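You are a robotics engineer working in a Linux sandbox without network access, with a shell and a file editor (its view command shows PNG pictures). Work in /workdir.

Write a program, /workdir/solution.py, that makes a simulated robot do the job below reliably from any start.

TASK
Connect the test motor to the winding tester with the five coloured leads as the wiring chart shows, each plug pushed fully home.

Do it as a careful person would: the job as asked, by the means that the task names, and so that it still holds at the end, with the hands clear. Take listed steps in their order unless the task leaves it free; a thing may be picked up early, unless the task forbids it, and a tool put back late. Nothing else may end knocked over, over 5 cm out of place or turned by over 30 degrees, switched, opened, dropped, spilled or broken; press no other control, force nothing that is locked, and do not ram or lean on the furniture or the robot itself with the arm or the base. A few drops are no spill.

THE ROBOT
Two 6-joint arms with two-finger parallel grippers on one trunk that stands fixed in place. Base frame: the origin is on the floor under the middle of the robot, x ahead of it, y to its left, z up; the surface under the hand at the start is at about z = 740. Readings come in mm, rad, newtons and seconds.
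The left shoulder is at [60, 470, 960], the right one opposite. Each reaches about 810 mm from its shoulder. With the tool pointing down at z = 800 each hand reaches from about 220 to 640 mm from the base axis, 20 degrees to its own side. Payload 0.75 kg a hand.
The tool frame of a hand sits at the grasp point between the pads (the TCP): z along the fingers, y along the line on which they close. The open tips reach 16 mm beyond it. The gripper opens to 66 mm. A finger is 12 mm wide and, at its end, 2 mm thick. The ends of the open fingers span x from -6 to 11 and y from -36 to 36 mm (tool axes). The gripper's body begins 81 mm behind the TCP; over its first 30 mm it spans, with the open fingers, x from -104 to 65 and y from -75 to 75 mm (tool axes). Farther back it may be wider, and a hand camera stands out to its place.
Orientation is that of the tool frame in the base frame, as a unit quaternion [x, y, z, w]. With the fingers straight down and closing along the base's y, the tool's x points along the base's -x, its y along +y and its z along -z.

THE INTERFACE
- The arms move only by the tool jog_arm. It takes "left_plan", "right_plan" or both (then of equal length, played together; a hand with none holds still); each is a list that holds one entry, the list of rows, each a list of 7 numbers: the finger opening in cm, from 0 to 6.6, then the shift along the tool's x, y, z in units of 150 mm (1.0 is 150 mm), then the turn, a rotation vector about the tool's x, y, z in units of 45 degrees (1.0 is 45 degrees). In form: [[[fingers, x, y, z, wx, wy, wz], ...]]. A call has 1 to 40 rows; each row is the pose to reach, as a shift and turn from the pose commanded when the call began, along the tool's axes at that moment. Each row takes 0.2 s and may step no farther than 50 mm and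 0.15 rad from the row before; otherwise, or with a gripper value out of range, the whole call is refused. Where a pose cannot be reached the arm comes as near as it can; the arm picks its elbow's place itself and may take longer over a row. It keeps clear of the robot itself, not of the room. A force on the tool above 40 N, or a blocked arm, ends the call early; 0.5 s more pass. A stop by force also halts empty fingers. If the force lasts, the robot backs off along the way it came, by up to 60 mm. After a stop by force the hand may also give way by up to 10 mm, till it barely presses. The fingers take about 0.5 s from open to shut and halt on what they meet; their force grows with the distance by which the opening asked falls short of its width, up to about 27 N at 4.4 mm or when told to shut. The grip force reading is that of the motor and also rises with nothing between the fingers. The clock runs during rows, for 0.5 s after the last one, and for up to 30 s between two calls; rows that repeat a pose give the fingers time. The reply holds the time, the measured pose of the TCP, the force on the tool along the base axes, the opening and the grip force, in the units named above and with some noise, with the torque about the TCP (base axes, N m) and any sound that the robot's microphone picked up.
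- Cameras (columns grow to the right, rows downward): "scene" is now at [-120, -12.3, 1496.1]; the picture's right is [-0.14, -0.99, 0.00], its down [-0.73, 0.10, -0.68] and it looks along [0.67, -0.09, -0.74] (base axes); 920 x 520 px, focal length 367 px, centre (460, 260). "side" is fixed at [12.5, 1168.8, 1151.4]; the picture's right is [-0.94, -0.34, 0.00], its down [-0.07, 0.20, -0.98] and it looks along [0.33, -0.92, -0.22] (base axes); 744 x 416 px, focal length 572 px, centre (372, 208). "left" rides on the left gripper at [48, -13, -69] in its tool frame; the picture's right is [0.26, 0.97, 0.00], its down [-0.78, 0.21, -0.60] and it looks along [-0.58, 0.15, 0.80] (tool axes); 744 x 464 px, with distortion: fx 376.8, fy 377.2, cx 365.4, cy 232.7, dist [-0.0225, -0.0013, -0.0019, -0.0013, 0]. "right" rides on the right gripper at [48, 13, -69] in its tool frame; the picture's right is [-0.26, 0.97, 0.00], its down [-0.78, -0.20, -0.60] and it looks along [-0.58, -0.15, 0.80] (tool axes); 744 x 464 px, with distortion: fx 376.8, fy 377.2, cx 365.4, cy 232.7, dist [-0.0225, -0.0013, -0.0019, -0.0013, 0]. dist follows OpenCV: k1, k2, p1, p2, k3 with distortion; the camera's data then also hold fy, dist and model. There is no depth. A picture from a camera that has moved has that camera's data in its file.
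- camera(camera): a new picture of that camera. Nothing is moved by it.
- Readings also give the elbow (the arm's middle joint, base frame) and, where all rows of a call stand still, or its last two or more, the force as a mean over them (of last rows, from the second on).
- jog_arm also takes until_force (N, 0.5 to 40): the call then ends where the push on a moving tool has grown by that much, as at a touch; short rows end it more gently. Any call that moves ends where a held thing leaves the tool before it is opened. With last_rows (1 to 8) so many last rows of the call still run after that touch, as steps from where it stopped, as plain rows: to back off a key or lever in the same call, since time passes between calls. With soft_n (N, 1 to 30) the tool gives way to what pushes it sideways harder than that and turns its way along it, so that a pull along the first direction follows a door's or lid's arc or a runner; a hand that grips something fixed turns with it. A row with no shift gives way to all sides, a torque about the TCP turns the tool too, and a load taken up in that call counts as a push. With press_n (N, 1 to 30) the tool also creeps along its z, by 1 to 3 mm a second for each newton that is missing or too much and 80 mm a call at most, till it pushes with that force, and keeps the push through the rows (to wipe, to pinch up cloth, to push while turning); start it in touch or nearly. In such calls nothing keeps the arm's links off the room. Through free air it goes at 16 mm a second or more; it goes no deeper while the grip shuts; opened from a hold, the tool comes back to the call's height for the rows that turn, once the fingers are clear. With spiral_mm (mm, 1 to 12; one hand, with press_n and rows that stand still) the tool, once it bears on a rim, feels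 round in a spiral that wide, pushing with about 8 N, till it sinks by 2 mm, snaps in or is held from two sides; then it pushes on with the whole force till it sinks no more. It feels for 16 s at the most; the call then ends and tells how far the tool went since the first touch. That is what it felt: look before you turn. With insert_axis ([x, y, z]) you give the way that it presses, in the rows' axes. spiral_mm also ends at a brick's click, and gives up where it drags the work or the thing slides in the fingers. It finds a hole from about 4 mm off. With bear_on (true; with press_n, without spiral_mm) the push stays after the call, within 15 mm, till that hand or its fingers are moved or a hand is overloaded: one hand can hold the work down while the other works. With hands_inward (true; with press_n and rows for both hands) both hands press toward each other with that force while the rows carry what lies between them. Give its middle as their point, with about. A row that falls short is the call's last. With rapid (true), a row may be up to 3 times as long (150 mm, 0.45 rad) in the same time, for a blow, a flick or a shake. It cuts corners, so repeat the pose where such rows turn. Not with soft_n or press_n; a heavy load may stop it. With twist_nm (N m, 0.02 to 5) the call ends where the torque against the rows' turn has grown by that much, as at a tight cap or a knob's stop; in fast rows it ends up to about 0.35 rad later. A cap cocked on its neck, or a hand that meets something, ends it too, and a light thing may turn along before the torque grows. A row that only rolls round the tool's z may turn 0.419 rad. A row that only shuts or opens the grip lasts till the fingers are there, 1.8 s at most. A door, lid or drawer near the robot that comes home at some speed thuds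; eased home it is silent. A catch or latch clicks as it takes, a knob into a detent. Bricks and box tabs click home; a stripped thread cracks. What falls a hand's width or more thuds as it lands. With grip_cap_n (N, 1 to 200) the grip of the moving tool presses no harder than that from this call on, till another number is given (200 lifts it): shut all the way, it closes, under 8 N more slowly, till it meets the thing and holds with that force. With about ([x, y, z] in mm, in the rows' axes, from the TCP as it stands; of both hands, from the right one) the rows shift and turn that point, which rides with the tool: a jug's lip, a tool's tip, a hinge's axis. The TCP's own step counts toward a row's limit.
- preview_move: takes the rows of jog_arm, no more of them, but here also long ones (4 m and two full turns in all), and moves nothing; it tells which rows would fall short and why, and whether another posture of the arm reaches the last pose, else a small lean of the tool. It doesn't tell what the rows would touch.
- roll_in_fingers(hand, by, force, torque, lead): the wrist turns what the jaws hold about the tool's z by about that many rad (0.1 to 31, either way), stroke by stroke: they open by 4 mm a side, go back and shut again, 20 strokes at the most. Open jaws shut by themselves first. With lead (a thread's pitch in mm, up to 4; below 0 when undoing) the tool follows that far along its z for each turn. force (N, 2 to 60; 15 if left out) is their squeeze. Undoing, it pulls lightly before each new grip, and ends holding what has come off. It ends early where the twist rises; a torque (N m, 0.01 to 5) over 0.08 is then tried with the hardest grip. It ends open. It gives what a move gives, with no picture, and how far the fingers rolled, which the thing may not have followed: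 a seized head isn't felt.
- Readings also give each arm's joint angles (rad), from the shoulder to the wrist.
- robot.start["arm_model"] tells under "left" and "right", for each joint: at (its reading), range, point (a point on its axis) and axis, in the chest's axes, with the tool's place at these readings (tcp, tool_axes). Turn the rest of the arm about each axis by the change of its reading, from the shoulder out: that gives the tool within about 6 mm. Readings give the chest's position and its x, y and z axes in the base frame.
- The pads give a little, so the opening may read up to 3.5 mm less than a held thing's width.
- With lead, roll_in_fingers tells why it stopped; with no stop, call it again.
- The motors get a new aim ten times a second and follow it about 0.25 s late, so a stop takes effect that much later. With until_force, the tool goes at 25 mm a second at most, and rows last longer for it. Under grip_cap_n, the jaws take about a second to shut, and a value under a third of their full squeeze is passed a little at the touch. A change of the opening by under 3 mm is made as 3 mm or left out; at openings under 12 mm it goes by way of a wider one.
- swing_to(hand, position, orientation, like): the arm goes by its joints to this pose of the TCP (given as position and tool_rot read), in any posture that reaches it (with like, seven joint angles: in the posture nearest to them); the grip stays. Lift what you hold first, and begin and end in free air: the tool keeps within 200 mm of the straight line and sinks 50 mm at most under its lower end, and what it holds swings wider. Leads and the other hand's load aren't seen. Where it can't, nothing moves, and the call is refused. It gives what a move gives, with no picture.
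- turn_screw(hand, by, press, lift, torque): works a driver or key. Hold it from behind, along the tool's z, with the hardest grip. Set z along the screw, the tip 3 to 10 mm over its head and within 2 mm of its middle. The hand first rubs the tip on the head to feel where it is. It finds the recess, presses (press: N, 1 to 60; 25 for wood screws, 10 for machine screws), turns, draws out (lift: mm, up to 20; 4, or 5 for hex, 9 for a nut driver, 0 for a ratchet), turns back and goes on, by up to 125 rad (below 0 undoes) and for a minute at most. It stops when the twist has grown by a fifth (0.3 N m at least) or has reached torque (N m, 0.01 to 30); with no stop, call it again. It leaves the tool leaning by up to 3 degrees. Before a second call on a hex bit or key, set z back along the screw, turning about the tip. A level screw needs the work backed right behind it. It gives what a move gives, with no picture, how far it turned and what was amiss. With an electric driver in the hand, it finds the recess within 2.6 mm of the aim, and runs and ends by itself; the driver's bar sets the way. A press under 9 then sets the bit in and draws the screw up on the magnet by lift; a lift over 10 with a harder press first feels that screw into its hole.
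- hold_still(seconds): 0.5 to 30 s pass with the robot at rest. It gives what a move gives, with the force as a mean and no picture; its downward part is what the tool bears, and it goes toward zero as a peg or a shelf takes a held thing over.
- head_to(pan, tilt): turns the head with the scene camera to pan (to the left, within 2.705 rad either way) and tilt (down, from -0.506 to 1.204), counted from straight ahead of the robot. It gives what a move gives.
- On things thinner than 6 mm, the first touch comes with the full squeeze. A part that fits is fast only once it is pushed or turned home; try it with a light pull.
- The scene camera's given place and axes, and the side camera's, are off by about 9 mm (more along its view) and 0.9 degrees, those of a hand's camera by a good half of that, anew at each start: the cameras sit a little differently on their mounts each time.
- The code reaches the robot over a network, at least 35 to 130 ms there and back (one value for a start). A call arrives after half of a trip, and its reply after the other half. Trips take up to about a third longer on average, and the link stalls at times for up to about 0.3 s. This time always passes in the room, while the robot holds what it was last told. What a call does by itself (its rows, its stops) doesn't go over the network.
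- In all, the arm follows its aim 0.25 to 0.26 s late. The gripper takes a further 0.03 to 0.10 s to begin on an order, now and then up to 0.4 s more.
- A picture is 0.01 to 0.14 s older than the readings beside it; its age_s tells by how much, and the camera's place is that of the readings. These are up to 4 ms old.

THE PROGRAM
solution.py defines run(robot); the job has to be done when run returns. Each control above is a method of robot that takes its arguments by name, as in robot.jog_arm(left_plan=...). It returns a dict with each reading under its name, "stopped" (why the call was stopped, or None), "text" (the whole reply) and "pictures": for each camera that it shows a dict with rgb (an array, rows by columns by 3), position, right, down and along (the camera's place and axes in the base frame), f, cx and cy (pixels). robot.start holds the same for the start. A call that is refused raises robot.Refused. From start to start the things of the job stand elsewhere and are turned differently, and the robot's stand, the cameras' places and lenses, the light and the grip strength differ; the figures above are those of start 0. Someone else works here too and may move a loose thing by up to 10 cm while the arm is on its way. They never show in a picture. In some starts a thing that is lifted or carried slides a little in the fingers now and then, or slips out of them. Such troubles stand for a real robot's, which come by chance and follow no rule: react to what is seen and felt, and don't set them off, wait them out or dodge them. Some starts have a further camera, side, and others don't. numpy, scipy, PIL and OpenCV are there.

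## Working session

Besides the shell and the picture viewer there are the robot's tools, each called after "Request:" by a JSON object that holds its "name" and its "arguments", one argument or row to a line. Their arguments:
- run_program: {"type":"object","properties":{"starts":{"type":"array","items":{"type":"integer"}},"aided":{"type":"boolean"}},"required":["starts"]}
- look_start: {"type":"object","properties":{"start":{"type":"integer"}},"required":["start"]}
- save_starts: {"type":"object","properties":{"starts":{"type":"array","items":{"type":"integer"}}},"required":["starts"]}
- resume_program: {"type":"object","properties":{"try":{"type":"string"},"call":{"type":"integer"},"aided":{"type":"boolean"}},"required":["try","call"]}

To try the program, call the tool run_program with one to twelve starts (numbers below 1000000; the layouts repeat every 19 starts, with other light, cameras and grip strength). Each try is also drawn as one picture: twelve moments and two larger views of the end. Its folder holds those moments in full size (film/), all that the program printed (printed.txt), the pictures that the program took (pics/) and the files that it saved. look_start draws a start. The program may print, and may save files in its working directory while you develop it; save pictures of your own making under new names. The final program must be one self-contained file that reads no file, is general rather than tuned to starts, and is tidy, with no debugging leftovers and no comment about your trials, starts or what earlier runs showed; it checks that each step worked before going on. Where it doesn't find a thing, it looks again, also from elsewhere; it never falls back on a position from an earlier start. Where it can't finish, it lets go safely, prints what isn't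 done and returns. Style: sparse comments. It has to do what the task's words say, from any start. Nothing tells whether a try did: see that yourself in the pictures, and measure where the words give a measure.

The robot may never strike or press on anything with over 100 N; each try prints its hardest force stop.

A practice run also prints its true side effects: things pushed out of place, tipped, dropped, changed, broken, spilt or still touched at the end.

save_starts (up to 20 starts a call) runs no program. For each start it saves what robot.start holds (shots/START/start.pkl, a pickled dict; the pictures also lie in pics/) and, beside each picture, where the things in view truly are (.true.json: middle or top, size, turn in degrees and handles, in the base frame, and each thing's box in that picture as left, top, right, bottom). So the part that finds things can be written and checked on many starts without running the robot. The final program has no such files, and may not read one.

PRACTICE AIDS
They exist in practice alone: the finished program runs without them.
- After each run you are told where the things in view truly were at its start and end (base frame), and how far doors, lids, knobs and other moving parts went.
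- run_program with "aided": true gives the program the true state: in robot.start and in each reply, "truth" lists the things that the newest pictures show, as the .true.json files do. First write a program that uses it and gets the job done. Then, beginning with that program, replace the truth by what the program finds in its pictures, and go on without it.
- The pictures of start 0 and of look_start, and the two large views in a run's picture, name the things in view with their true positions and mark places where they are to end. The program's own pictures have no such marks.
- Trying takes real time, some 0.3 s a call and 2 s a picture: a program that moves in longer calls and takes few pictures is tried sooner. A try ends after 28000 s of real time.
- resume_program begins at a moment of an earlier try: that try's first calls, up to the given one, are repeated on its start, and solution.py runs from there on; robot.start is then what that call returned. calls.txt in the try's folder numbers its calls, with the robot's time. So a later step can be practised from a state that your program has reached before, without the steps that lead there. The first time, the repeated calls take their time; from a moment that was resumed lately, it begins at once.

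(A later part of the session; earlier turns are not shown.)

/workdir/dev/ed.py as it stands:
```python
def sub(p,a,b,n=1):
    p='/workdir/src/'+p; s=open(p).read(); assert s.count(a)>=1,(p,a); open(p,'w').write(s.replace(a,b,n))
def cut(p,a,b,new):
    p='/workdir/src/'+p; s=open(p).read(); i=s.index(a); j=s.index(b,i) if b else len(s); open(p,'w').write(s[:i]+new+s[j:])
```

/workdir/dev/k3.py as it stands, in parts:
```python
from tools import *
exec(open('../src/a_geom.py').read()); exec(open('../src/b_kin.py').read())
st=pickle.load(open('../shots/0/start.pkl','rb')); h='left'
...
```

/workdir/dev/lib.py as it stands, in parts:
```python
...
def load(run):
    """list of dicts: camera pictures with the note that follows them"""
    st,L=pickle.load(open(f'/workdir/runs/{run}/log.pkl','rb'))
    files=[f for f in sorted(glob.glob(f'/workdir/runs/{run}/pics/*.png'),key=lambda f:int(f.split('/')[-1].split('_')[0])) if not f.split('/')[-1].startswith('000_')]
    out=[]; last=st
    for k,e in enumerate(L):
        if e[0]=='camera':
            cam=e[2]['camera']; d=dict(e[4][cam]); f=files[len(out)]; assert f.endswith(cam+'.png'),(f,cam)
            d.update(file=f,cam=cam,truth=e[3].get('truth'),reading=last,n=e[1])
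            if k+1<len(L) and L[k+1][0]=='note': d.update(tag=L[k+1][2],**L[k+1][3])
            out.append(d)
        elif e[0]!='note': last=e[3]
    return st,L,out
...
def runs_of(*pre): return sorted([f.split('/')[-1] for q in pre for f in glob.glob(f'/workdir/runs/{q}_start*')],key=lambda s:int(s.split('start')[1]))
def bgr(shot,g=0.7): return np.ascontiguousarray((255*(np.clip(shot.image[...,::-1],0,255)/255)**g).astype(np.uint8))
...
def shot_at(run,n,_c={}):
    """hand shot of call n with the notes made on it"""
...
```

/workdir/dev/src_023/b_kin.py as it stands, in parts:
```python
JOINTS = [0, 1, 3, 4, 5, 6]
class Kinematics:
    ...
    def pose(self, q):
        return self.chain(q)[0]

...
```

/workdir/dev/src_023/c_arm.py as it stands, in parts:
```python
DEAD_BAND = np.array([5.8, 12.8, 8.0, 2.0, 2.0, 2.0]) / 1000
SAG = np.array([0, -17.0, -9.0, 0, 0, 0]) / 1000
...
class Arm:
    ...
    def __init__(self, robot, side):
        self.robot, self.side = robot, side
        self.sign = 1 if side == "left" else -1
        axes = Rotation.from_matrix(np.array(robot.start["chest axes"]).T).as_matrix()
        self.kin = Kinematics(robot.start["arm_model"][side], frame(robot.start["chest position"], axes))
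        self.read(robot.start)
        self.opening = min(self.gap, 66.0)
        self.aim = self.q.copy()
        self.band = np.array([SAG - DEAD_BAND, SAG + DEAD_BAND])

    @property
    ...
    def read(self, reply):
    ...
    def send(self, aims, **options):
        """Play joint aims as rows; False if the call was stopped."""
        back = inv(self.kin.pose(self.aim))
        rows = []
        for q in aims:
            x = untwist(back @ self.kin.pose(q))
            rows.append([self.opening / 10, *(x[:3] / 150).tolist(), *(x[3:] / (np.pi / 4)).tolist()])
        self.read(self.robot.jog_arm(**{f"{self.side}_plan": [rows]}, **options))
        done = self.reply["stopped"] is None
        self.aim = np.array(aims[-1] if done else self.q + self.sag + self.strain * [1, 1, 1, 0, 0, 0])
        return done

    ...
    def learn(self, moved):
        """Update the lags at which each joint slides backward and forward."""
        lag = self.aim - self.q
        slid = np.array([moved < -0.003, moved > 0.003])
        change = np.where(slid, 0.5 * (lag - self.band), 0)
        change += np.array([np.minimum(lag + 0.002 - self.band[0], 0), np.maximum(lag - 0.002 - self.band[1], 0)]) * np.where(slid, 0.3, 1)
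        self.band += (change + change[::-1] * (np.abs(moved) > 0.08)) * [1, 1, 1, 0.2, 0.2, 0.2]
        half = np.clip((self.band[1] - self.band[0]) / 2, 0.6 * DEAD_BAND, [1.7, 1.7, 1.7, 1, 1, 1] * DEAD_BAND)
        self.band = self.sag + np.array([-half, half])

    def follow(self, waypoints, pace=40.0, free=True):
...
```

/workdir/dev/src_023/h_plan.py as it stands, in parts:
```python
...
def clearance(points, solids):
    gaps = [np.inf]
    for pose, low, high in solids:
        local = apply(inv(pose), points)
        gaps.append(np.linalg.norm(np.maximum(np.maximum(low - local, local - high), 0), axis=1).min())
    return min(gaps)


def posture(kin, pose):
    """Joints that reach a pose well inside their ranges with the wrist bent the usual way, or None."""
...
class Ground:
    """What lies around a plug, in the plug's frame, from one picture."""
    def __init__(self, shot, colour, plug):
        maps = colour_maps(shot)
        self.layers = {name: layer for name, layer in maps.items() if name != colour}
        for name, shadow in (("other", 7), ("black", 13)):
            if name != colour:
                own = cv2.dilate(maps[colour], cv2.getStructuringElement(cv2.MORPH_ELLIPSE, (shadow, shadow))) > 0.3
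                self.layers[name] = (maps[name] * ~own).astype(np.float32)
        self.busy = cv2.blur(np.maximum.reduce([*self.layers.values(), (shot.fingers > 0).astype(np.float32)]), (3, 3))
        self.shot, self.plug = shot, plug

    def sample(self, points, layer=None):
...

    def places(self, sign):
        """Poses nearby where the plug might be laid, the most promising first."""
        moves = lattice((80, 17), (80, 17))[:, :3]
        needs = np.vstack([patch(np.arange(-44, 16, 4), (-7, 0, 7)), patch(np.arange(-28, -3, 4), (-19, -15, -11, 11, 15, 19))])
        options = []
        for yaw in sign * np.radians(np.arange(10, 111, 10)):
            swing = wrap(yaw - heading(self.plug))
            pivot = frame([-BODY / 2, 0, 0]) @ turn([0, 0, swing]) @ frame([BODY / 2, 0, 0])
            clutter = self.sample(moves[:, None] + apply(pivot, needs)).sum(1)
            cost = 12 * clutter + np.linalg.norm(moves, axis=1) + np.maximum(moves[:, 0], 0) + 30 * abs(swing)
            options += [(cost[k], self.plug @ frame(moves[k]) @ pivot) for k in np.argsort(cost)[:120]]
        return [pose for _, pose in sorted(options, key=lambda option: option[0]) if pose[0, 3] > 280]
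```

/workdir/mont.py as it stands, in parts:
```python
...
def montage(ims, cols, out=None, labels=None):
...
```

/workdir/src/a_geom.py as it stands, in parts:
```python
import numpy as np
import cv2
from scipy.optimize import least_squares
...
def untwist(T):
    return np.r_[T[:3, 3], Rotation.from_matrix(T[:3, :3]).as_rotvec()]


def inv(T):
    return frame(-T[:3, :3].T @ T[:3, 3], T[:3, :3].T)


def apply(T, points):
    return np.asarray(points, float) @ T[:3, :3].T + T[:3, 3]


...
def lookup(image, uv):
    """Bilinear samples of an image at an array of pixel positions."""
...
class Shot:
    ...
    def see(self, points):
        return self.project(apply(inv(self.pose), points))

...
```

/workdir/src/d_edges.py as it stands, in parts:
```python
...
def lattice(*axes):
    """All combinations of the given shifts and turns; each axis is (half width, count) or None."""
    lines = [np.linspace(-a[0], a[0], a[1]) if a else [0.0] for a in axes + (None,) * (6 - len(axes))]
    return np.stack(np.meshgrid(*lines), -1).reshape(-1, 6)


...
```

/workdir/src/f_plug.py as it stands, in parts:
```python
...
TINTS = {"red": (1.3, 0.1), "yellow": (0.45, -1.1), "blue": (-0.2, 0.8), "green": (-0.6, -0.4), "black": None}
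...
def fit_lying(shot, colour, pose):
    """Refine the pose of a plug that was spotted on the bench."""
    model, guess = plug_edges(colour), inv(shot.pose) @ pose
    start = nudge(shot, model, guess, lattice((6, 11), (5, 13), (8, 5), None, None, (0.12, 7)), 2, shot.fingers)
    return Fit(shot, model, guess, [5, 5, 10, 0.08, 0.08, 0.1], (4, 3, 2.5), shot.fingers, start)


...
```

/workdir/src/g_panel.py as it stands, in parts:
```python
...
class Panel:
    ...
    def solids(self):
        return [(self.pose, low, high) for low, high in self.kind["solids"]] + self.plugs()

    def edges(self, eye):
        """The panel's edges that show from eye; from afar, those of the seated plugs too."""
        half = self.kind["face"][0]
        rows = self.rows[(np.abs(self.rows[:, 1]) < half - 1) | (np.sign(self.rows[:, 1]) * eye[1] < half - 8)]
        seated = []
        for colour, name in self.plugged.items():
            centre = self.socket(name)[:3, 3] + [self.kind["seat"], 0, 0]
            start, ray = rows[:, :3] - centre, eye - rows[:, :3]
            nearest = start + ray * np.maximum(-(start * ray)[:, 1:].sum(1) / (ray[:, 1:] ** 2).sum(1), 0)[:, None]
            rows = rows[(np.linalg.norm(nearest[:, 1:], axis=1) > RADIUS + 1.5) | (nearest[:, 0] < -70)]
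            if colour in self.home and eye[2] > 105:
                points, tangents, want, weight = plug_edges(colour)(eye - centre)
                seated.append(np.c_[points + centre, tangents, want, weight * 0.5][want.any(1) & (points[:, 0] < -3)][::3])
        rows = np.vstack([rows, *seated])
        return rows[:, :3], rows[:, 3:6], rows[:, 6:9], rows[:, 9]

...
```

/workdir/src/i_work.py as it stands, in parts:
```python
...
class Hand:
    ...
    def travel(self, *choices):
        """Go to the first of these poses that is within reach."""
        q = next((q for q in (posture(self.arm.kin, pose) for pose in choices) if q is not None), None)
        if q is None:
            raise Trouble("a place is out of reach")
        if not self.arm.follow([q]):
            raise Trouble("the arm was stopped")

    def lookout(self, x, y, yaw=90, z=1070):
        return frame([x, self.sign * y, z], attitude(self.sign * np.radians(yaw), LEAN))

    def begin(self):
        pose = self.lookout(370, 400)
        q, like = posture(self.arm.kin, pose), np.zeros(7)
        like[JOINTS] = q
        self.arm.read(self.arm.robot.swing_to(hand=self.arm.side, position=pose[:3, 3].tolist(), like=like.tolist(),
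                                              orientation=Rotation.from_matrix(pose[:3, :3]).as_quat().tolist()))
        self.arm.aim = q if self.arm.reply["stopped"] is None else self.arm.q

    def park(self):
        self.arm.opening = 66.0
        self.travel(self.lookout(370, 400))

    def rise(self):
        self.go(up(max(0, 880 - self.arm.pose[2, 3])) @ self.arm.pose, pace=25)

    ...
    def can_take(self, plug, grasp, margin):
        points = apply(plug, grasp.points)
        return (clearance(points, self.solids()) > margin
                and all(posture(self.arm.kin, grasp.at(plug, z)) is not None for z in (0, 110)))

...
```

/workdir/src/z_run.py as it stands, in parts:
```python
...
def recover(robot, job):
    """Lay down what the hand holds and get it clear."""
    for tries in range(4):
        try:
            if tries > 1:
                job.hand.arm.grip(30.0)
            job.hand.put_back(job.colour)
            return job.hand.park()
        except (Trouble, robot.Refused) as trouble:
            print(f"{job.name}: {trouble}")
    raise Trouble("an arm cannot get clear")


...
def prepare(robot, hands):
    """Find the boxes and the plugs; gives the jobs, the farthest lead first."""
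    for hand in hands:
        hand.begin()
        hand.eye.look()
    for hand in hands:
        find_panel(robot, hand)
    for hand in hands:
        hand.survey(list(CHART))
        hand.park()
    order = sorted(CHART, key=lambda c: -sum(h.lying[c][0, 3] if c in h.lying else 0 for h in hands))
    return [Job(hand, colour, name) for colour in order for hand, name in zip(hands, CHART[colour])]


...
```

View /workdir/view/a.png

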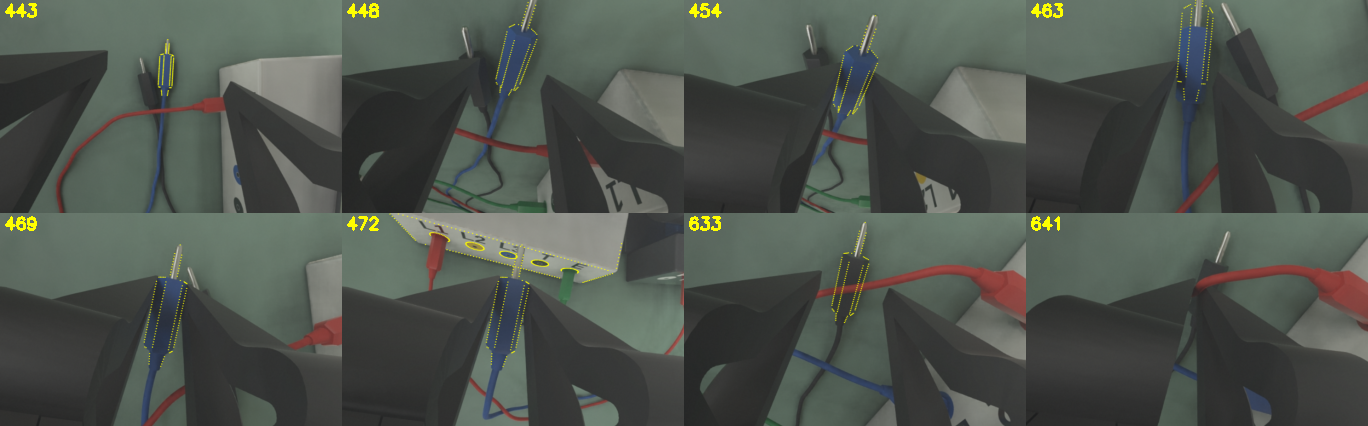

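```bash
cd /workdir/dev && python - <<'E'
from ed import *
sub('a_geom.py','import numpy as np\n','from collections import Counter\nfrom itertools import combinations, permutations\n\nimport numpy as np\n')
# arm
sub('c_arm.py','''        self.aim = self.q.copy()
        self.band = np.array([SAG - DEAD_BAND, SAG + DEAD_BAND])
''','''        self.aim = self.q.copy()
        self.band = np.array([SAG - DEAD_BAND, SAG + DEAD_BAND])
''')
sub('c_arm.py','''        done = self.reply["stopped"] is None
''','''        short = "out of reach" in self.reply["text"] and np.abs(aims[-1] - self.q - self.sag - self.strain)[:3].max() > 0.03
        done = self.reply["stopped"] is None and not short
''')
sub('c_arm.py','''        self.band = self.sag + np.array([-half, half])
''','''        self.band = np.clip(self.sag, SAG - 0.03, SAG + 0.03) + np.array([-half, half])

    def swing(self, pose):
        """Go to a pose in free air, named outright, so that the aim is known for certain."""
        q, like = posture(self.kin, pose), np.zeros(7)
        like[JOINTS] = q
        self.read(self.robot.swing_to(hand=self.side, position=pose[:3, 3].tolist(), like=like.tolist(),
                                      orientation=Rotation.from_matrix(pose[:3, :3]).as_quat().tolist()))
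        self.aim = q if self.reply["stopped"] is None else self.q + self.sag
        self.band = np.array([SAG - DEAD_BAND, SAG + DEAD_BAND])
''')
cut('i_work.py','    def begin(self','    def rise(','''    def park(self, afresh=False):
        self.arm.opening = 66.0
        self.travel(self.lookout(370, 400))
        if afresh:
            self.arm.swing(self.lookout(370, 400))

''')
sub('z_run.py','        hand.begin()\n','        hand.arm.swing(hand.lookout(370, 400))\n')
sub('z_run.py','return job.hand.park()','return job.hand.park(afresh=True)')
# body
sub('h_plan.py','SEED =','TRUNK = (np.eye(4), (-200, -700, 600), (178, 700, 835))\nSEED =')
sub('i_work.py','clearance(points, self.solids()) > margin','clearance(points, self.solids() + [TRUNK]) > margin')
# side edges only from afar
sub('g_panel.py','''        half = self.kind["face"][0]
        rows = self.rows[(np.abs(self.rows[:, 1]) < half - 1) | (np.sign(self.rows[:, 1]) * eye[1] < half - 8)]
''','''        half, afar = self.kind["face"][0], eye[2] > 150
        rows = self.rows[(np.abs(self.rows[:, 1]) < half - 1) | afar & (np.sign(self.rows[:, 1]) * eye[1] < half - 8)]
''')
sub('g_panel.py','if colour in self.home and eye[2] > 105:','if afar and colour in self.home:')
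sub('g_panel.py',"from afar, those of the seated plugs too","from afar, the box's sides and the seated plugs count too")
sub('f_plug.py','lattice((6, 11), (5, 13), (8, 5), None, None, (0.12, 7))','lattice((12, 21), (5, 13), (8, 5), None, None, (0.12, 7))')
# cover
sub('h_plan.py','''        self.shot, self.plug = shot, plug
''','''        self.shot, self.plug, self.own = shot, plug, maps[colour]
''')
sub('h_plan.py','''    def places(self''','''    def cover(self):
        """The colour of a lead that lies across this plug or its cable, or None."""
        labels = cv2.connectedComponents(np.uint8(self.own > 0.25))[1]
        start = self.shot.see(apply(self.plug, [-4, 0, 3]))
        u, v = np.clip(start, 0, [self.shot.width - 1, self.shot.height - 1]).astype(int)
        if not labels[v, u]:
            return None
        pixels = np.argwhere(labels == labels[v, u])[:, ::-1]
        end = pixels[np.linalg.norm(pixels - start, axis=1).argmax()] + lattice((4, 9), (4, 9))[:, :2]
        seen = {name: lookup(self.layers[name], end).mean() for name in TINTS if name in self.layers}
        return max(seen, key=seen.get) if max(seen.values()) > 0.12 else None

    def places(self''')
E
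cat > c1.py <<'E'
from lib import *
ims=[];lab=[]
for run in runs_of(*sys.argv[1:]):
    st,L=pickle.load(open(f'/workdir/runs/{run}/log.pkl','rb')); out=[]
    for e in L:
        if e[0]=='note' and e[2]=='ground' and e[1]<650:
            sh,N=shot_at(run,e[1]); c=N['sight']['colour']; G=Ground(sh,c,N['ground']['lying'][c]); k=G.cover()
            if k:
                out.append((e[1],c,k)); 
                if len(ims)<12: ims.append(bgr(sh)[40:464:1,220:520][::2,::2].repeat(1,0)); lab.append(f'{e[1]} {c[:3]}<{k[:3]}')
    print(run,out)
montage([cv2.resize(i,None,fx=1.5,fy=1.5) for i in ims],6,'/workdir/view/a.png',lab)
E
python c1.py 023 024; python - <<'E'
from lib import *
sh,N=shot_at('024_start6',463); s=N['sight']; f=fit_lying(sh,'blue',s['plug']); print(f.share,f.count,untwist(inv(s['plug'])@sh.pose@f.pose).round(2))
for run in('023_start0','024_start2'):
    st,L=pickle.load(open(f'/workdir/runs/{run}/log.pkl','rb')); z={'view':[],'aim':[]}
    for e in L:
        if e[0]=='note' and e[2] in z and e[1]<600 and e[3]['fit']: z[e[2]].append(inv(e[3]['fit']['pose'])[2,3])
    print(np.min(z['view']),np.max(z['aim']))
E
```

```text
023_start0 []
023_start1 [(421, 'green', 'red')]
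023_start2 [(528, 'black', 'red'), (546, 'red', 'green'), (602, 'red', 'green'), (619, 'red', 'green')]
024_start2 [(616, 'black', 'blue')]
023_start4 [(130, 'black', 'blue'), (307, 'red', 'blue'), (355, 'green', 'blue'), (402, 'green', 'blue')]
024_start4 [(258, 'red', 'blue'), (322, 'green', 'red'), (363, 'green', 'blue')]
024_start6 [(26, 'black', 'blue'), (151, 'red', 'blue'), (388, 'black', 'red'), (400, 'black', 'blue'), (443, 'blue', 'red'), (518, 'black', 'red'), (628, 'black', 'red')]
024_start9 [(242, 'red', 'blue'), (297, 'green', 'blue'), (505, 'black', 'red'), (537, 'black', 'yellow')]
0.781021897810219 107 [ 7.11  5.99 -1.12  0.02 -0.    0.13]
209.5788094998526 157.15082534829762
193.02762256543244 127.57102520044774
```

View /workdir/view/a.png

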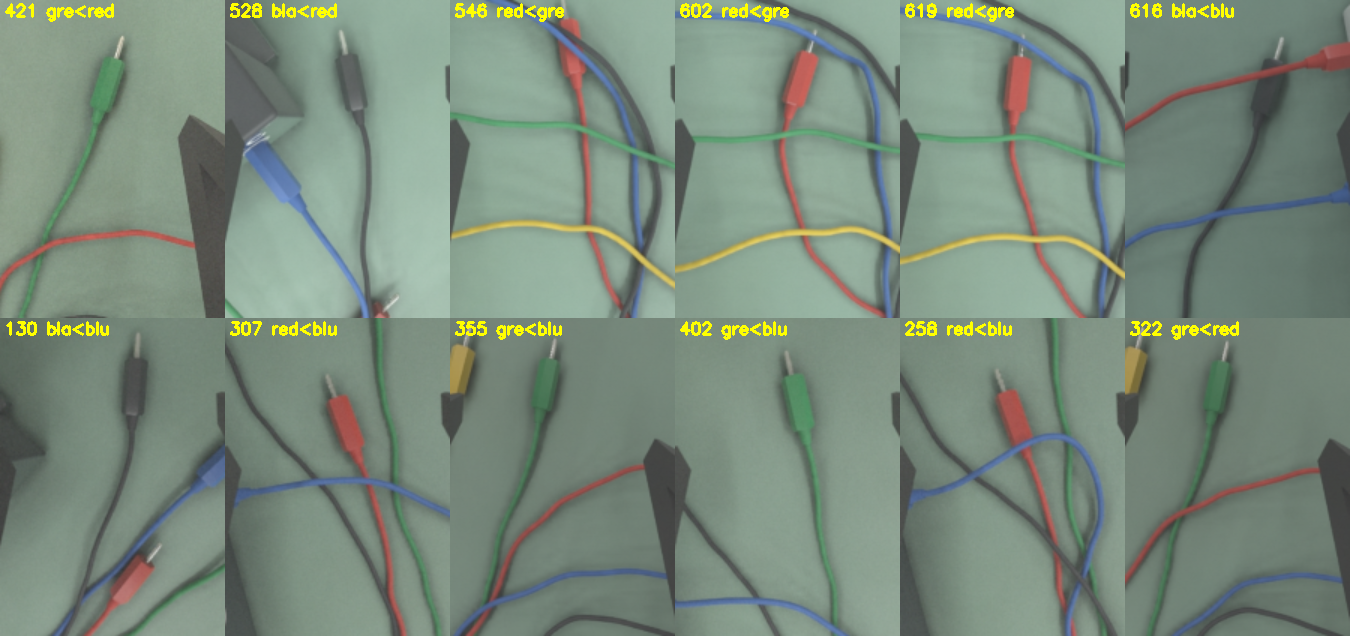

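```bash
cd /workdir && wc -l src/* && cat src/a_geom.py src/b_kin.py src/c_arm.py
```

```text
   92 src/a_geom.py
   46 src/b_kin.py
  109 src/c_arm.py
   96 src/d_edges.py
   51 src/e_hand.py
  124 src/f_plug.py
   99 src/g_panel.py
  123 src/h_plan.py
  282 src/i_work.py
  168 src/j_insert.py
  142 src/z_run.py
 1332 total
from collections import Counter
from itertools import combinations, permutations

import numpy as np
import cv2
from scipy.optimize import least_squares
from scipy.spatial.transform import Rotation


def unit(v):
    v = np.asarray(v, float)
    return v / np.maximum(np.linalg.norm(v, axis=-1, keepdims=True), 1e-9)


def frame(position=(0, 0, 0), axes=None):
    T = np.eye(4)
    T[:3, 3] = position
    if axes is not None:
        T[:3, :3] = axes
    return T


def turn(vector):
    return frame(axes=Rotation.from_rotvec(vector).as_matrix())


def yawed(position, yaw):
    return frame(position) @ turn([0, 0, yaw])


def twist(x):
    """Pose from a shift (mm) and a rotation vector (rad)."""
    return frame(x[:3]) @ turn(x[3:6])


def untwist(T):
    return np.r_[T[:3, 3], Rotation.from_matrix(T[:3, :3]).as_rotvec()]


def inv(T):
    return frame(-T[:3, :3].T @ T[:3, 3], T[:3, :3].T)


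def apply(T, points):
    return np.asarray(points, float) @ T[:3, :3].T + T[:3, 3]


def heading(T):
    return float(np.arctan2(T[1, 0], T[0, 0]))


def wrap(angle):
    return (angle + np.pi) % (2 * np.pi) - np.pi


def lookup(image, uv):
    """Bilinear samples of an image at an array of pixel positions."""
    flat = np.asarray(uv, np.float32).reshape(-1, 2)
    count = len(flat)
    flat = np.concatenate([flat, np.zeros((-count % 1024, 2), np.float32)]).reshape(-1, 1024, 2)
    out = cv2.remap(image, flat, None, cv2.INTER_LINEAR, borderMode=cv2.BORDER_REPLICATE)
    return out.reshape(-1, *image.shape[2:])[:count].reshape(*np.shape(uv)[:-1], *image.shape[2:])


class Shot:
    """A picture and its lens."""

    def __init__(self, data):
        self.image = cv2.GaussianBlur(np.asarray(data["rgb"], np.float32), (0, 0), 0.6)
        self.height, self.width = self.image.shape[:2]
        self.fingers = np.zeros((self.height, self.width), np.uint8)
        self.focal = np.array([data["f"], data.get("fy", data["f"])], float)
        self.centre = np.array([data["cx"], data["cy"]], float)
        self.dist = np.asarray(data.get("dist", np.zeros(5)), float)
        axes = np.array([data["right"], data["down"], data["along"]], float).T
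        self.pose = frame(data["position"], Rotation.from_matrix(axes).as_matrix())

    def project(self, points):
        depth = np.maximum(points[..., 2], 5.0)
        x, y = np.clip(points[..., 0] / depth, -2, 2), np.clip(points[..., 1] / depth, -2, 2)
        k1, k2, p1, p2, k3 = self.dist
        r2 = x * x + y * y
        gain = 1 + r2 * (k1 + r2 * (k2 + r2 * k3))
        u = x * gain + 2 * p1 * x * y + p2 * (r2 + 2 * x * x)
        v = y * gain + 2 * p2 * x * y + p1 * (r2 + 2 * y * y)
        return np.stack([u, v], -1) * self.focal + self.centre

    def see(self, points):
        return self.project(apply(inv(self.pose), points))

    def inside(self, uv, margin=3):
        return ((uv >= margin) & (uv <= np.array([self.width, self.height]) - 1 - margin)).all(-1)
JOINTS = [0, 1, 3, 4, 5, 6]


class Kinematics:
    """The six moving joints of one arm."""

    def __init__(self, model, chest):
        self.zero = np.array(model["at"], float)[JOINTS]
        self.limits = np.array(model["range"], float)[JOINTS]
        self.points = apply(chest, np.array(model["point"], float)[JOINTS])
        self.axes = unit(np.array(model["axis"], float)[JOINTS] @ chest[:3, :3].T)
        tool = Rotation.from_matrix(np.array(model["tool_axes"], float).T).as_matrix()
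        self.home = chest @ frame(model["tcp"], tool)

    def chain(self, q):
        """Tool pose, and a point and the axis of each joint."""
        turns = Rotation.from_rotvec(self.axes * (q - self.zero)[:, None]).as_matrix()
        R, p = np.eye(3), np.zeros(3)
        points, axes = np.zeros((6, 3)), np.zeros((6, 3))
        for j in range(6):
            points[j], axes[j] = R @ self.points[j] + p, R @ self.axes[j]
            R = R @ turns[j]
            p = points[j] - R @ self.points[j]
        return frame(p, R) @ self.home, points, axes

    def pose(self, q):
        return self.chain(q)[0]

    def jacobian(self, q):
        T, points, axes = self.chain(q)
        return T, np.vstack([np.cross(axes, T[:3, 3] - points).T, axes.T])

    def solve(self, goal, q, rounds=30):
        """Joints for a pose, found from q onward, and how far they miss it (mm)."""
        q = np.array(q, float)
        weight = np.array([1, 1, 1, 200, 200, 200.0])
        for _ in range(rounds):
            T, J = self.jacobian(q)
            spin = Rotation.from_matrix(goal[:3, :3] @ T[:3, :3].T).as_rotvec()
            miss = np.r_[goal[:3, 3] - T[:3, 3], spin] * weight
            if np.linalg.norm(miss) < 0.01:
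                break
            J = J * weight[:, None]
            step = np.linalg.solve(J.T @ J + 4 * np.eye(6), J.T @ miss)
            q = np.clip(q + step / max(1, np.abs(step).max() / 0.4), *self.limits.T)
        return q, float(np.linalg.norm(miss))
DEAD_BAND = np.array([5.8, 12.8, 8.0, 2.0, 2.0, 2.0]) / 1000
SAG = np.array([0, -17.0, -9.0, 0, 0, 0]) / 1000
STIFFNESS = np.array([75.0, 270.0, 270.0, 60.0, 110.0, 30.0]) * 1000


def attitude(yaw, pitch, roll=0.0):
    """Tool axes with the camera ahead: fingers down, leaning forward by pitch, rolled about the heading."""
    return Rotation.from_euler("ZXY", [yaw, roll, -pitch]).as_matrix() @ np.diag([1.0, -1, -1])


class Arm:
    """Moves one arm to poses as it reads them, making up for its soft, sticky joints."""

    def __init__(self, robot, side):
        self.robot, self.side = robot, side
        self.sign = 1 if side == "left" else -1
        axes = Rotation.from_matrix(np.array(robot.start["chest axes"]).T).as_matrix()
        self.kin = Kinematics(robot.start["arm_model"][side], frame(robot.start["chest position"], axes))
        self.read(robot.start)
        self.opening = min(self.gap, 66.0)
        self.aim = self.q.copy()
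        self.band = np.array([SAG - DEAD_BAND, SAG + DEAD_BAND])

    @property
    def sag(self):
        return self.band.mean(0)

    def read(self, reply):
        def get(name):
            return np.array(reply[f"{self.side}_{name}"], float)

        joints = get("joint angles")[JOINTS]
        T, J = self.kin.jacobian(joints)
        spin = Rotation.from_quat(get("tool_rot")) * Rotation.from_matrix(T[:3, :3].T)
        weight = 1 / np.repeat([0.12, 0.001], 3)
        miss = np.r_[get("position") - T[:3, 3], spin.as_rotvec()] * weight
        A = np.vstack([J * weight[:, None], np.eye(6) / 0.0008])
        self.q = joints + np.linalg.lstsq(A, np.r_[miss, np.zeros(6)], rcond=None)[0]
        self.pose = self.kin.pose(self.q)
        self.force = get("mean force" if f"{self.side}_mean force" in reply else "wrist_force")
        self.strain = -J.T @ np.r_[self.force, 1000 * get("wrist_torque")] / STIFFNESS
        self.gap = float(get("finger_gap"))
        self.reply = reply

    def send(self, aims, **options):
        """Play joint aims as rows; False if the call was stopped."""
        back = inv(self.kin.pose(self.aim))
        rows = []
        for q in aims:
            x = untwist(back @ self.kin.pose(q))
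            rows.append([self.opening / 10, *(x[:3] / 150).tolist(), *(x[3:] / (np.pi / 4)).tolist()])
        self.read(self.robot.jog_arm(**{f"{self.side}_plan": [rows]}, **options))
        short = "out of reach" in self.reply["text"] and np.abs(aims[-1] - self.q - self.sag - self.strain)[:3].max() > 0.03
        done = self.reply["stopped"] is None and not short
        self.aim = np.array(aims[-1] if done else self.q + self.sag + self.strain * [1, 1, 1, 0, 0, 0])
        return done

    def steps(self, start, end, pace):
        """Joint aims from start to end, close enough together to be rows."""
        poses = [self.kin.pose(q) for q in np.linspace(start, end, 7)]
        moves = np.array([untwist(inv(a) @ b) for a, b in zip(poses, poses[1:])])
        size = max(np.linalg.norm(moves[:, :3], axis=1).max() / pace, np.linalg.norm(moves[:, 3:], axis=1).max() / 0.13)
        return list(np.linspace(start, end, int(6 * size) + 2)[1:])

    def lead(self, q, travel):
        """The aim under which the joints come to rest at q after sliding that way."""
        return q + np.clip(np.where(np.abs(travel) > 0.0009, np.sign(travel), self.aim - q), *self.band)

    def learn(self, moved):
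        """Update the lags at which each joint slides backward and forward."""
        lag = self.aim - self.q
        slid = np.array([moved < -0.003, moved > 0.003])
        change = np.where(slid, 0.5 * (lag - self.band), 0)
        change += np.array([np.minimum(lag + 0.002 - self.band[0], 0), np.maximum(lag - 0.002 - self.band[1], 0)]) * np.where(slid, 0.3, 1)
        self.band += (change + change[::-1] * (np.abs(moved) > 0.08)) * [1, 1, 1, 0.2, 0.2, 0.2]
        half = np.clip((self.band[1] - self.band[0]) / 2, 0.6 * DEAD_BAND, [1.7, 1.7, 1.7, 1, 1, 1] * DEAD_BAND)
        self.band = np.clip(self.sag, SAG - 0.03, SAG + 0.03) + np.array([-half, half])

    def swing(self, pose):
        """Go to a pose in free air, named outright, so that the aim is known for certain."""
        q, like = posture(self.kin, pose), np.zeros(7)
        like[JOINTS] = q
        self.read(self.robot.swing_to(hand=self.side, position=pose[:3, 3].tolist(), like=like.tolist(),
                                      orientation=Rotation.from_matrix(pose[:3, :3]).as_quat().tolist()))
        self.aim = q if self.reply["stopped"] is None else self.q + self.sag
        self.band = np.array([SAG - DEAD_BAND, SAG + DEAD_BAND])

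    def follow(self, waypoints, pace=40.0, free=True):
        """Go by these joint positions; free tells that nothing is touched at the end."""
        before = ([self.q] + list(waypoints))[-2]
        corners = [self.aim] + [q + self.sag for q in waypoints[:-1]]
        corners.append(self.lead(waypoints[-1], waypoints[-1] - before))
        aims = [q for a, b in zip(corners, corners[1:]) for q in self.steps(a, b, pace)]
        for k in range(0, len(aims), 20):
            if not self.send(aims[k:k + 20]):
                return False
        if free:
            self.learn(self.q - before)
        return True

    def move(self, *poses, **options):
        waypoints = [self.q]
        for T in poses:
            waypoints.append(self.kin.solve(T, waypoints[-1])[0])
        return self.follow(waypoints[1:], **options)

    def grip(self, opening):
        self.opening = opening
        return self.send([self.aim] * 3)
```

```bash
cd /workdir && cat src/d_edges.py src/e_hand.py
```

```text
def outline(corners, spacing):
    """Points and tangents along straight edges, given as pairs of ends."""
    points, tangents = [], []
    for a, b in np.asarray(corners, float):
        count = max(1, int(round(np.linalg.norm(b - a) / spacing)))
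        points.append(a + np.outer((np.arange(count) + 0.5) / count, b - a))
        tangents.append(np.tile(unit(b - a), (count, 1)))
    return np.vstack(points), np.vstack(tangents)


def find_edges(shot, uv, normal, reach, want):
    """Offset (px) and strength of the best edge along each normal.

    want is the expected step in log colour along the normal; a zero row accepts any step."""
    steps = np.arange(-reach - 1.5, reach + 1.6, 0.5)
    along = normal[:, None, None, ::-1] * [1, -1] * np.array([-1.5, 0, 1.5])[:, None]
    profile = lookup(shot.image, uv[:, None, None] + steps[:, None, None] * normal[:, None, None] + along).mean(2)
    slope = profile[:, 4:] - profile[:, :-4]
    slope /= np.percentile(profile, 50, axis=1, keepdims=True) * 0.5 + np.percentile(profile, 90, axis=1, keepdims=True) * 0.5 + 8
    signed = np.einsum("nsc,nc->ns", slope, unit(want))
    strength = np.where(want.any(1)[:, None], signed, np.linalg.norm(slope, axis=2))
    left, middle, right = strength[:, :-2], strength[:, 1:-1], strength[:, 2:]
    steps = steps[3:-3]
    merit = np.where((middle >= left) & (middle > right), middle, 0) * np.exp(-0.5 * (steps / reach) ** 2)
    pick = np.arange(len(uv)), merit.argmax(1)
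    bend = np.maximum(2 * middle - left - right, 1e-6)[pick]
    offset = steps[pick[1]] + np.clip(0.25 * (right - left)[pick] / bend, -0.25, 0.25)
    return offset, np.where(merit[pick] > 0, middle[pick], 0)


def edge_normals(shot, pose, points, tangents):
    uv = shot.project(apply(pose, points))
    return uv, unit(shot.project(apply(pose, points + 0.1 * tangents)) - uv)[:, ::-1] * [1, -1]


def lattice(*axes):
    """All combinations of the given shifts and turns; each axis is (half width, count) or None."""
    lines = [np.linspace(-a[0], a[0], a[1]) if a else [0.0] for a in axes + (None,) * (6 - len(axes))]
    return np.stack(np.meshgrid(*lines), -1).reshape(-1, 6)


def match(shot, model, pose, offsets, across, hidden=None):
    """The pose, of those at these offsets, where the model's outline lies best on the picture, and its score."""
    points, tangents, want, weight = model(inv(pose)[:3, 3])
    pick = np.flatnonzero(want.any(1))
    pick = pick[::1 + len(pick) // 130]
    points, want, weight = points[pick], unit(want[pick]), weight[pick] / weight[pick].sum()
    normal = edge_normals(shot, pose, points, tangents[pick])[1] * across
    scores = []
    for part in np.array_split(offsets, 1 + len(offsets) // 1000):
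        uv = shot.project(apply(pose, points + part[:, None, :3] + np.cross(part[:, None, 3:], points)))
        outer, inner = lookup(shot.image, uv + normal), lookup(shot.image, uv - normal)
        step = np.clip((((outer - inner) / (0.5 * (outer + inner) + 8)) * want).sum(2), -0.2, 0.5) * shot.inside(uv)
        scores.append((step if hidden is None else np.where(lookup(hidden, uv) > 0, 0.1, step)) @ weight)
    scores = np.concatenate(scores)
    return pose @ twist(offsets[scores.argmax()]), float(scores.max())


def nudge(*args):
    return match(*args)[0]


class Fit:
    """A model's pose in a camera, drawn to the edges in a picture from a guess with known spread.

    model(eye) gives the points, tangents, expected colour steps and weights of the edges seen from eye."""

    def __init__(self, shot, model, guess, spread, reaches, hidden=None, start=None):
        spread = np.asarray(spread, float)
        trust = np.linalg.inv(spread if spread.ndim == 2 else np.diag(spread ** 2))
        self.pose = guess if start is None else start
        self.spread, self.share, self.count = np.linalg.inv(trust), 0.0, 0
        for reach in reaches:
            points, tangents, want, weight = model(inv(self.pose)[:3, 3])
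            uv, normal = edge_normals(shot, self.pose, points, tangents)
            keep = shot.inside(uv, reach + 3)
            if hidden is not None:
                keep &= lookup(hidden, uv) == 0
            if keep.sum() < 8:
                return
            points, want, weight, uv, normal = points[keep], want[keep], weight[keep], uv[keep], normal[keep]
            offset, strength = find_edges(shot, uv, normal, reach, want)
            target = uv + offset[:, None] * normal
            weight = weight * np.clip((strength - 0.03) / 0.2, 0, 1)
            for width in np.geomspace(0.6 * reach, max(0.6, 0.2 * reach), 4):
                seen = apply(self.pose, points)
                miss = ((target - shot.project(seen)) * normal).sum(1)
                pull = normal * shot.focal / seen[:, 2:]
                pull = np.c_[pull, -(pull * seen[:, :2]).sum(1) / seen[:, 2]] @ self.pose[:3, :3]
                J = np.c_[pull, np.cross(points, pull)]
                w = weight / (1 + (miss / width) ** 2) ** 2 / (1.5 * width) ** 2
                self.spread = np.linalg.inv(J.T @ (w[:, None] * J) + trust)
                self.pose = self.pose @ twist(self.spread @ (J.T @ (w * miss) - trust @ untwist(inv(guess) @ self.pose)))
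            self.points, self.target, self.miss = points, target, miss
            self.good = (np.abs(miss) < 1.2) & (strength > 0.08)
            self.share, self.count = float(self.good.mean()), int(self.good.sum())
# One finger in tool axes, y counted from half the opening: the edges of its end, and hulls of its blade and shoulder.
FINGER_EDGES = [[(5, 1.8, 16), (10, 12.3, -8)], [(-4.8, 0, 16), (5, 0, 16)], [(-13, 2.1, -8), (-4.8, 0, 16)]]
FINGER_HULLS = [
    [(5, 0, 16), (5, 1.8, 16), (-4.8, 0, 16), (-4.8, 1.8, 16), (15.2, 5.8, -37), (15.8, 24.5, -37), (-30, 7, -56), (-30, 30, -56)],
    [(x, y, z) for x, z in ((15, -37), (21, -41), (26, -47), (27.5, -55), (24, -66), (0, -66)) for y in (6.5, 26)],
]


class Eye:
    """A hand's camera, placed on the hand by where it sees the fingertips."""

    def __init__(self, arm):
        self.arm = arm
        self.mount, self.share = None, 0.0

    def look(self):
        return self.adopt(self.arm.robot.camera(camera=self.arm.side)["pictures"][self.arm.side])

    def adopt(self, picture):
        shot = Shot(picture)
        if self.share < 0.97 and self.arm.gap > 24:
            self.calibrate(shot)
        shot.pose = self.arm.pose @ self.mount
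        self.mask_fingers(shot)
        return shot

    def finger_points(self, points):
        points = np.asarray(points, float) + [0, self.arm.gap / 2, 0]
        return points, points * [1, -1, 1]

    def calibrate(self, shot):
        near, far = self.finger_points(FINGER_EDGES)
        points, tangents = outline(np.vstack([near, far[:, ::-1]]), 1.5)

        def model(eye):
            return points, tangents, np.ones((len(points), 3)), np.ones(len(points))

        given = inv(shot.pose) @ self.arm.pose
        start = nudge(shot, model, given, lattice((22, 21), (16, 15), (22, 21)), 9)
        start = nudge(shot, model, start, lattice((5, 15), (3, 9), (6, 17)), 3)
        fit = Fit(shot, model, given, [8, 8, 8, 0.008, 0.008, 0.008], (6, 4, 3), start=start)
        if fit.share >= self.share:
            self.mount, self.share = inv(fit.pose), fit.share

    def mask_fingers(self, shot):
        for hull in FINGER_HULLS:
            for points in self.finger_points(hull):
                seen = apply(inv(self.mount), points)
                uv = seen[:, :2] / np.maximum(seen[:, 2:], 3) * shot.focal + shot.centre
                cv2.fillConvexPoly(shot.fingers, cv2.convexHull(np.round(uv).astype(np.int32)), 255)
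        shot.fingers = cv2.dilate(shot.fingers, np.ones((7, 7), np.uint8))
```

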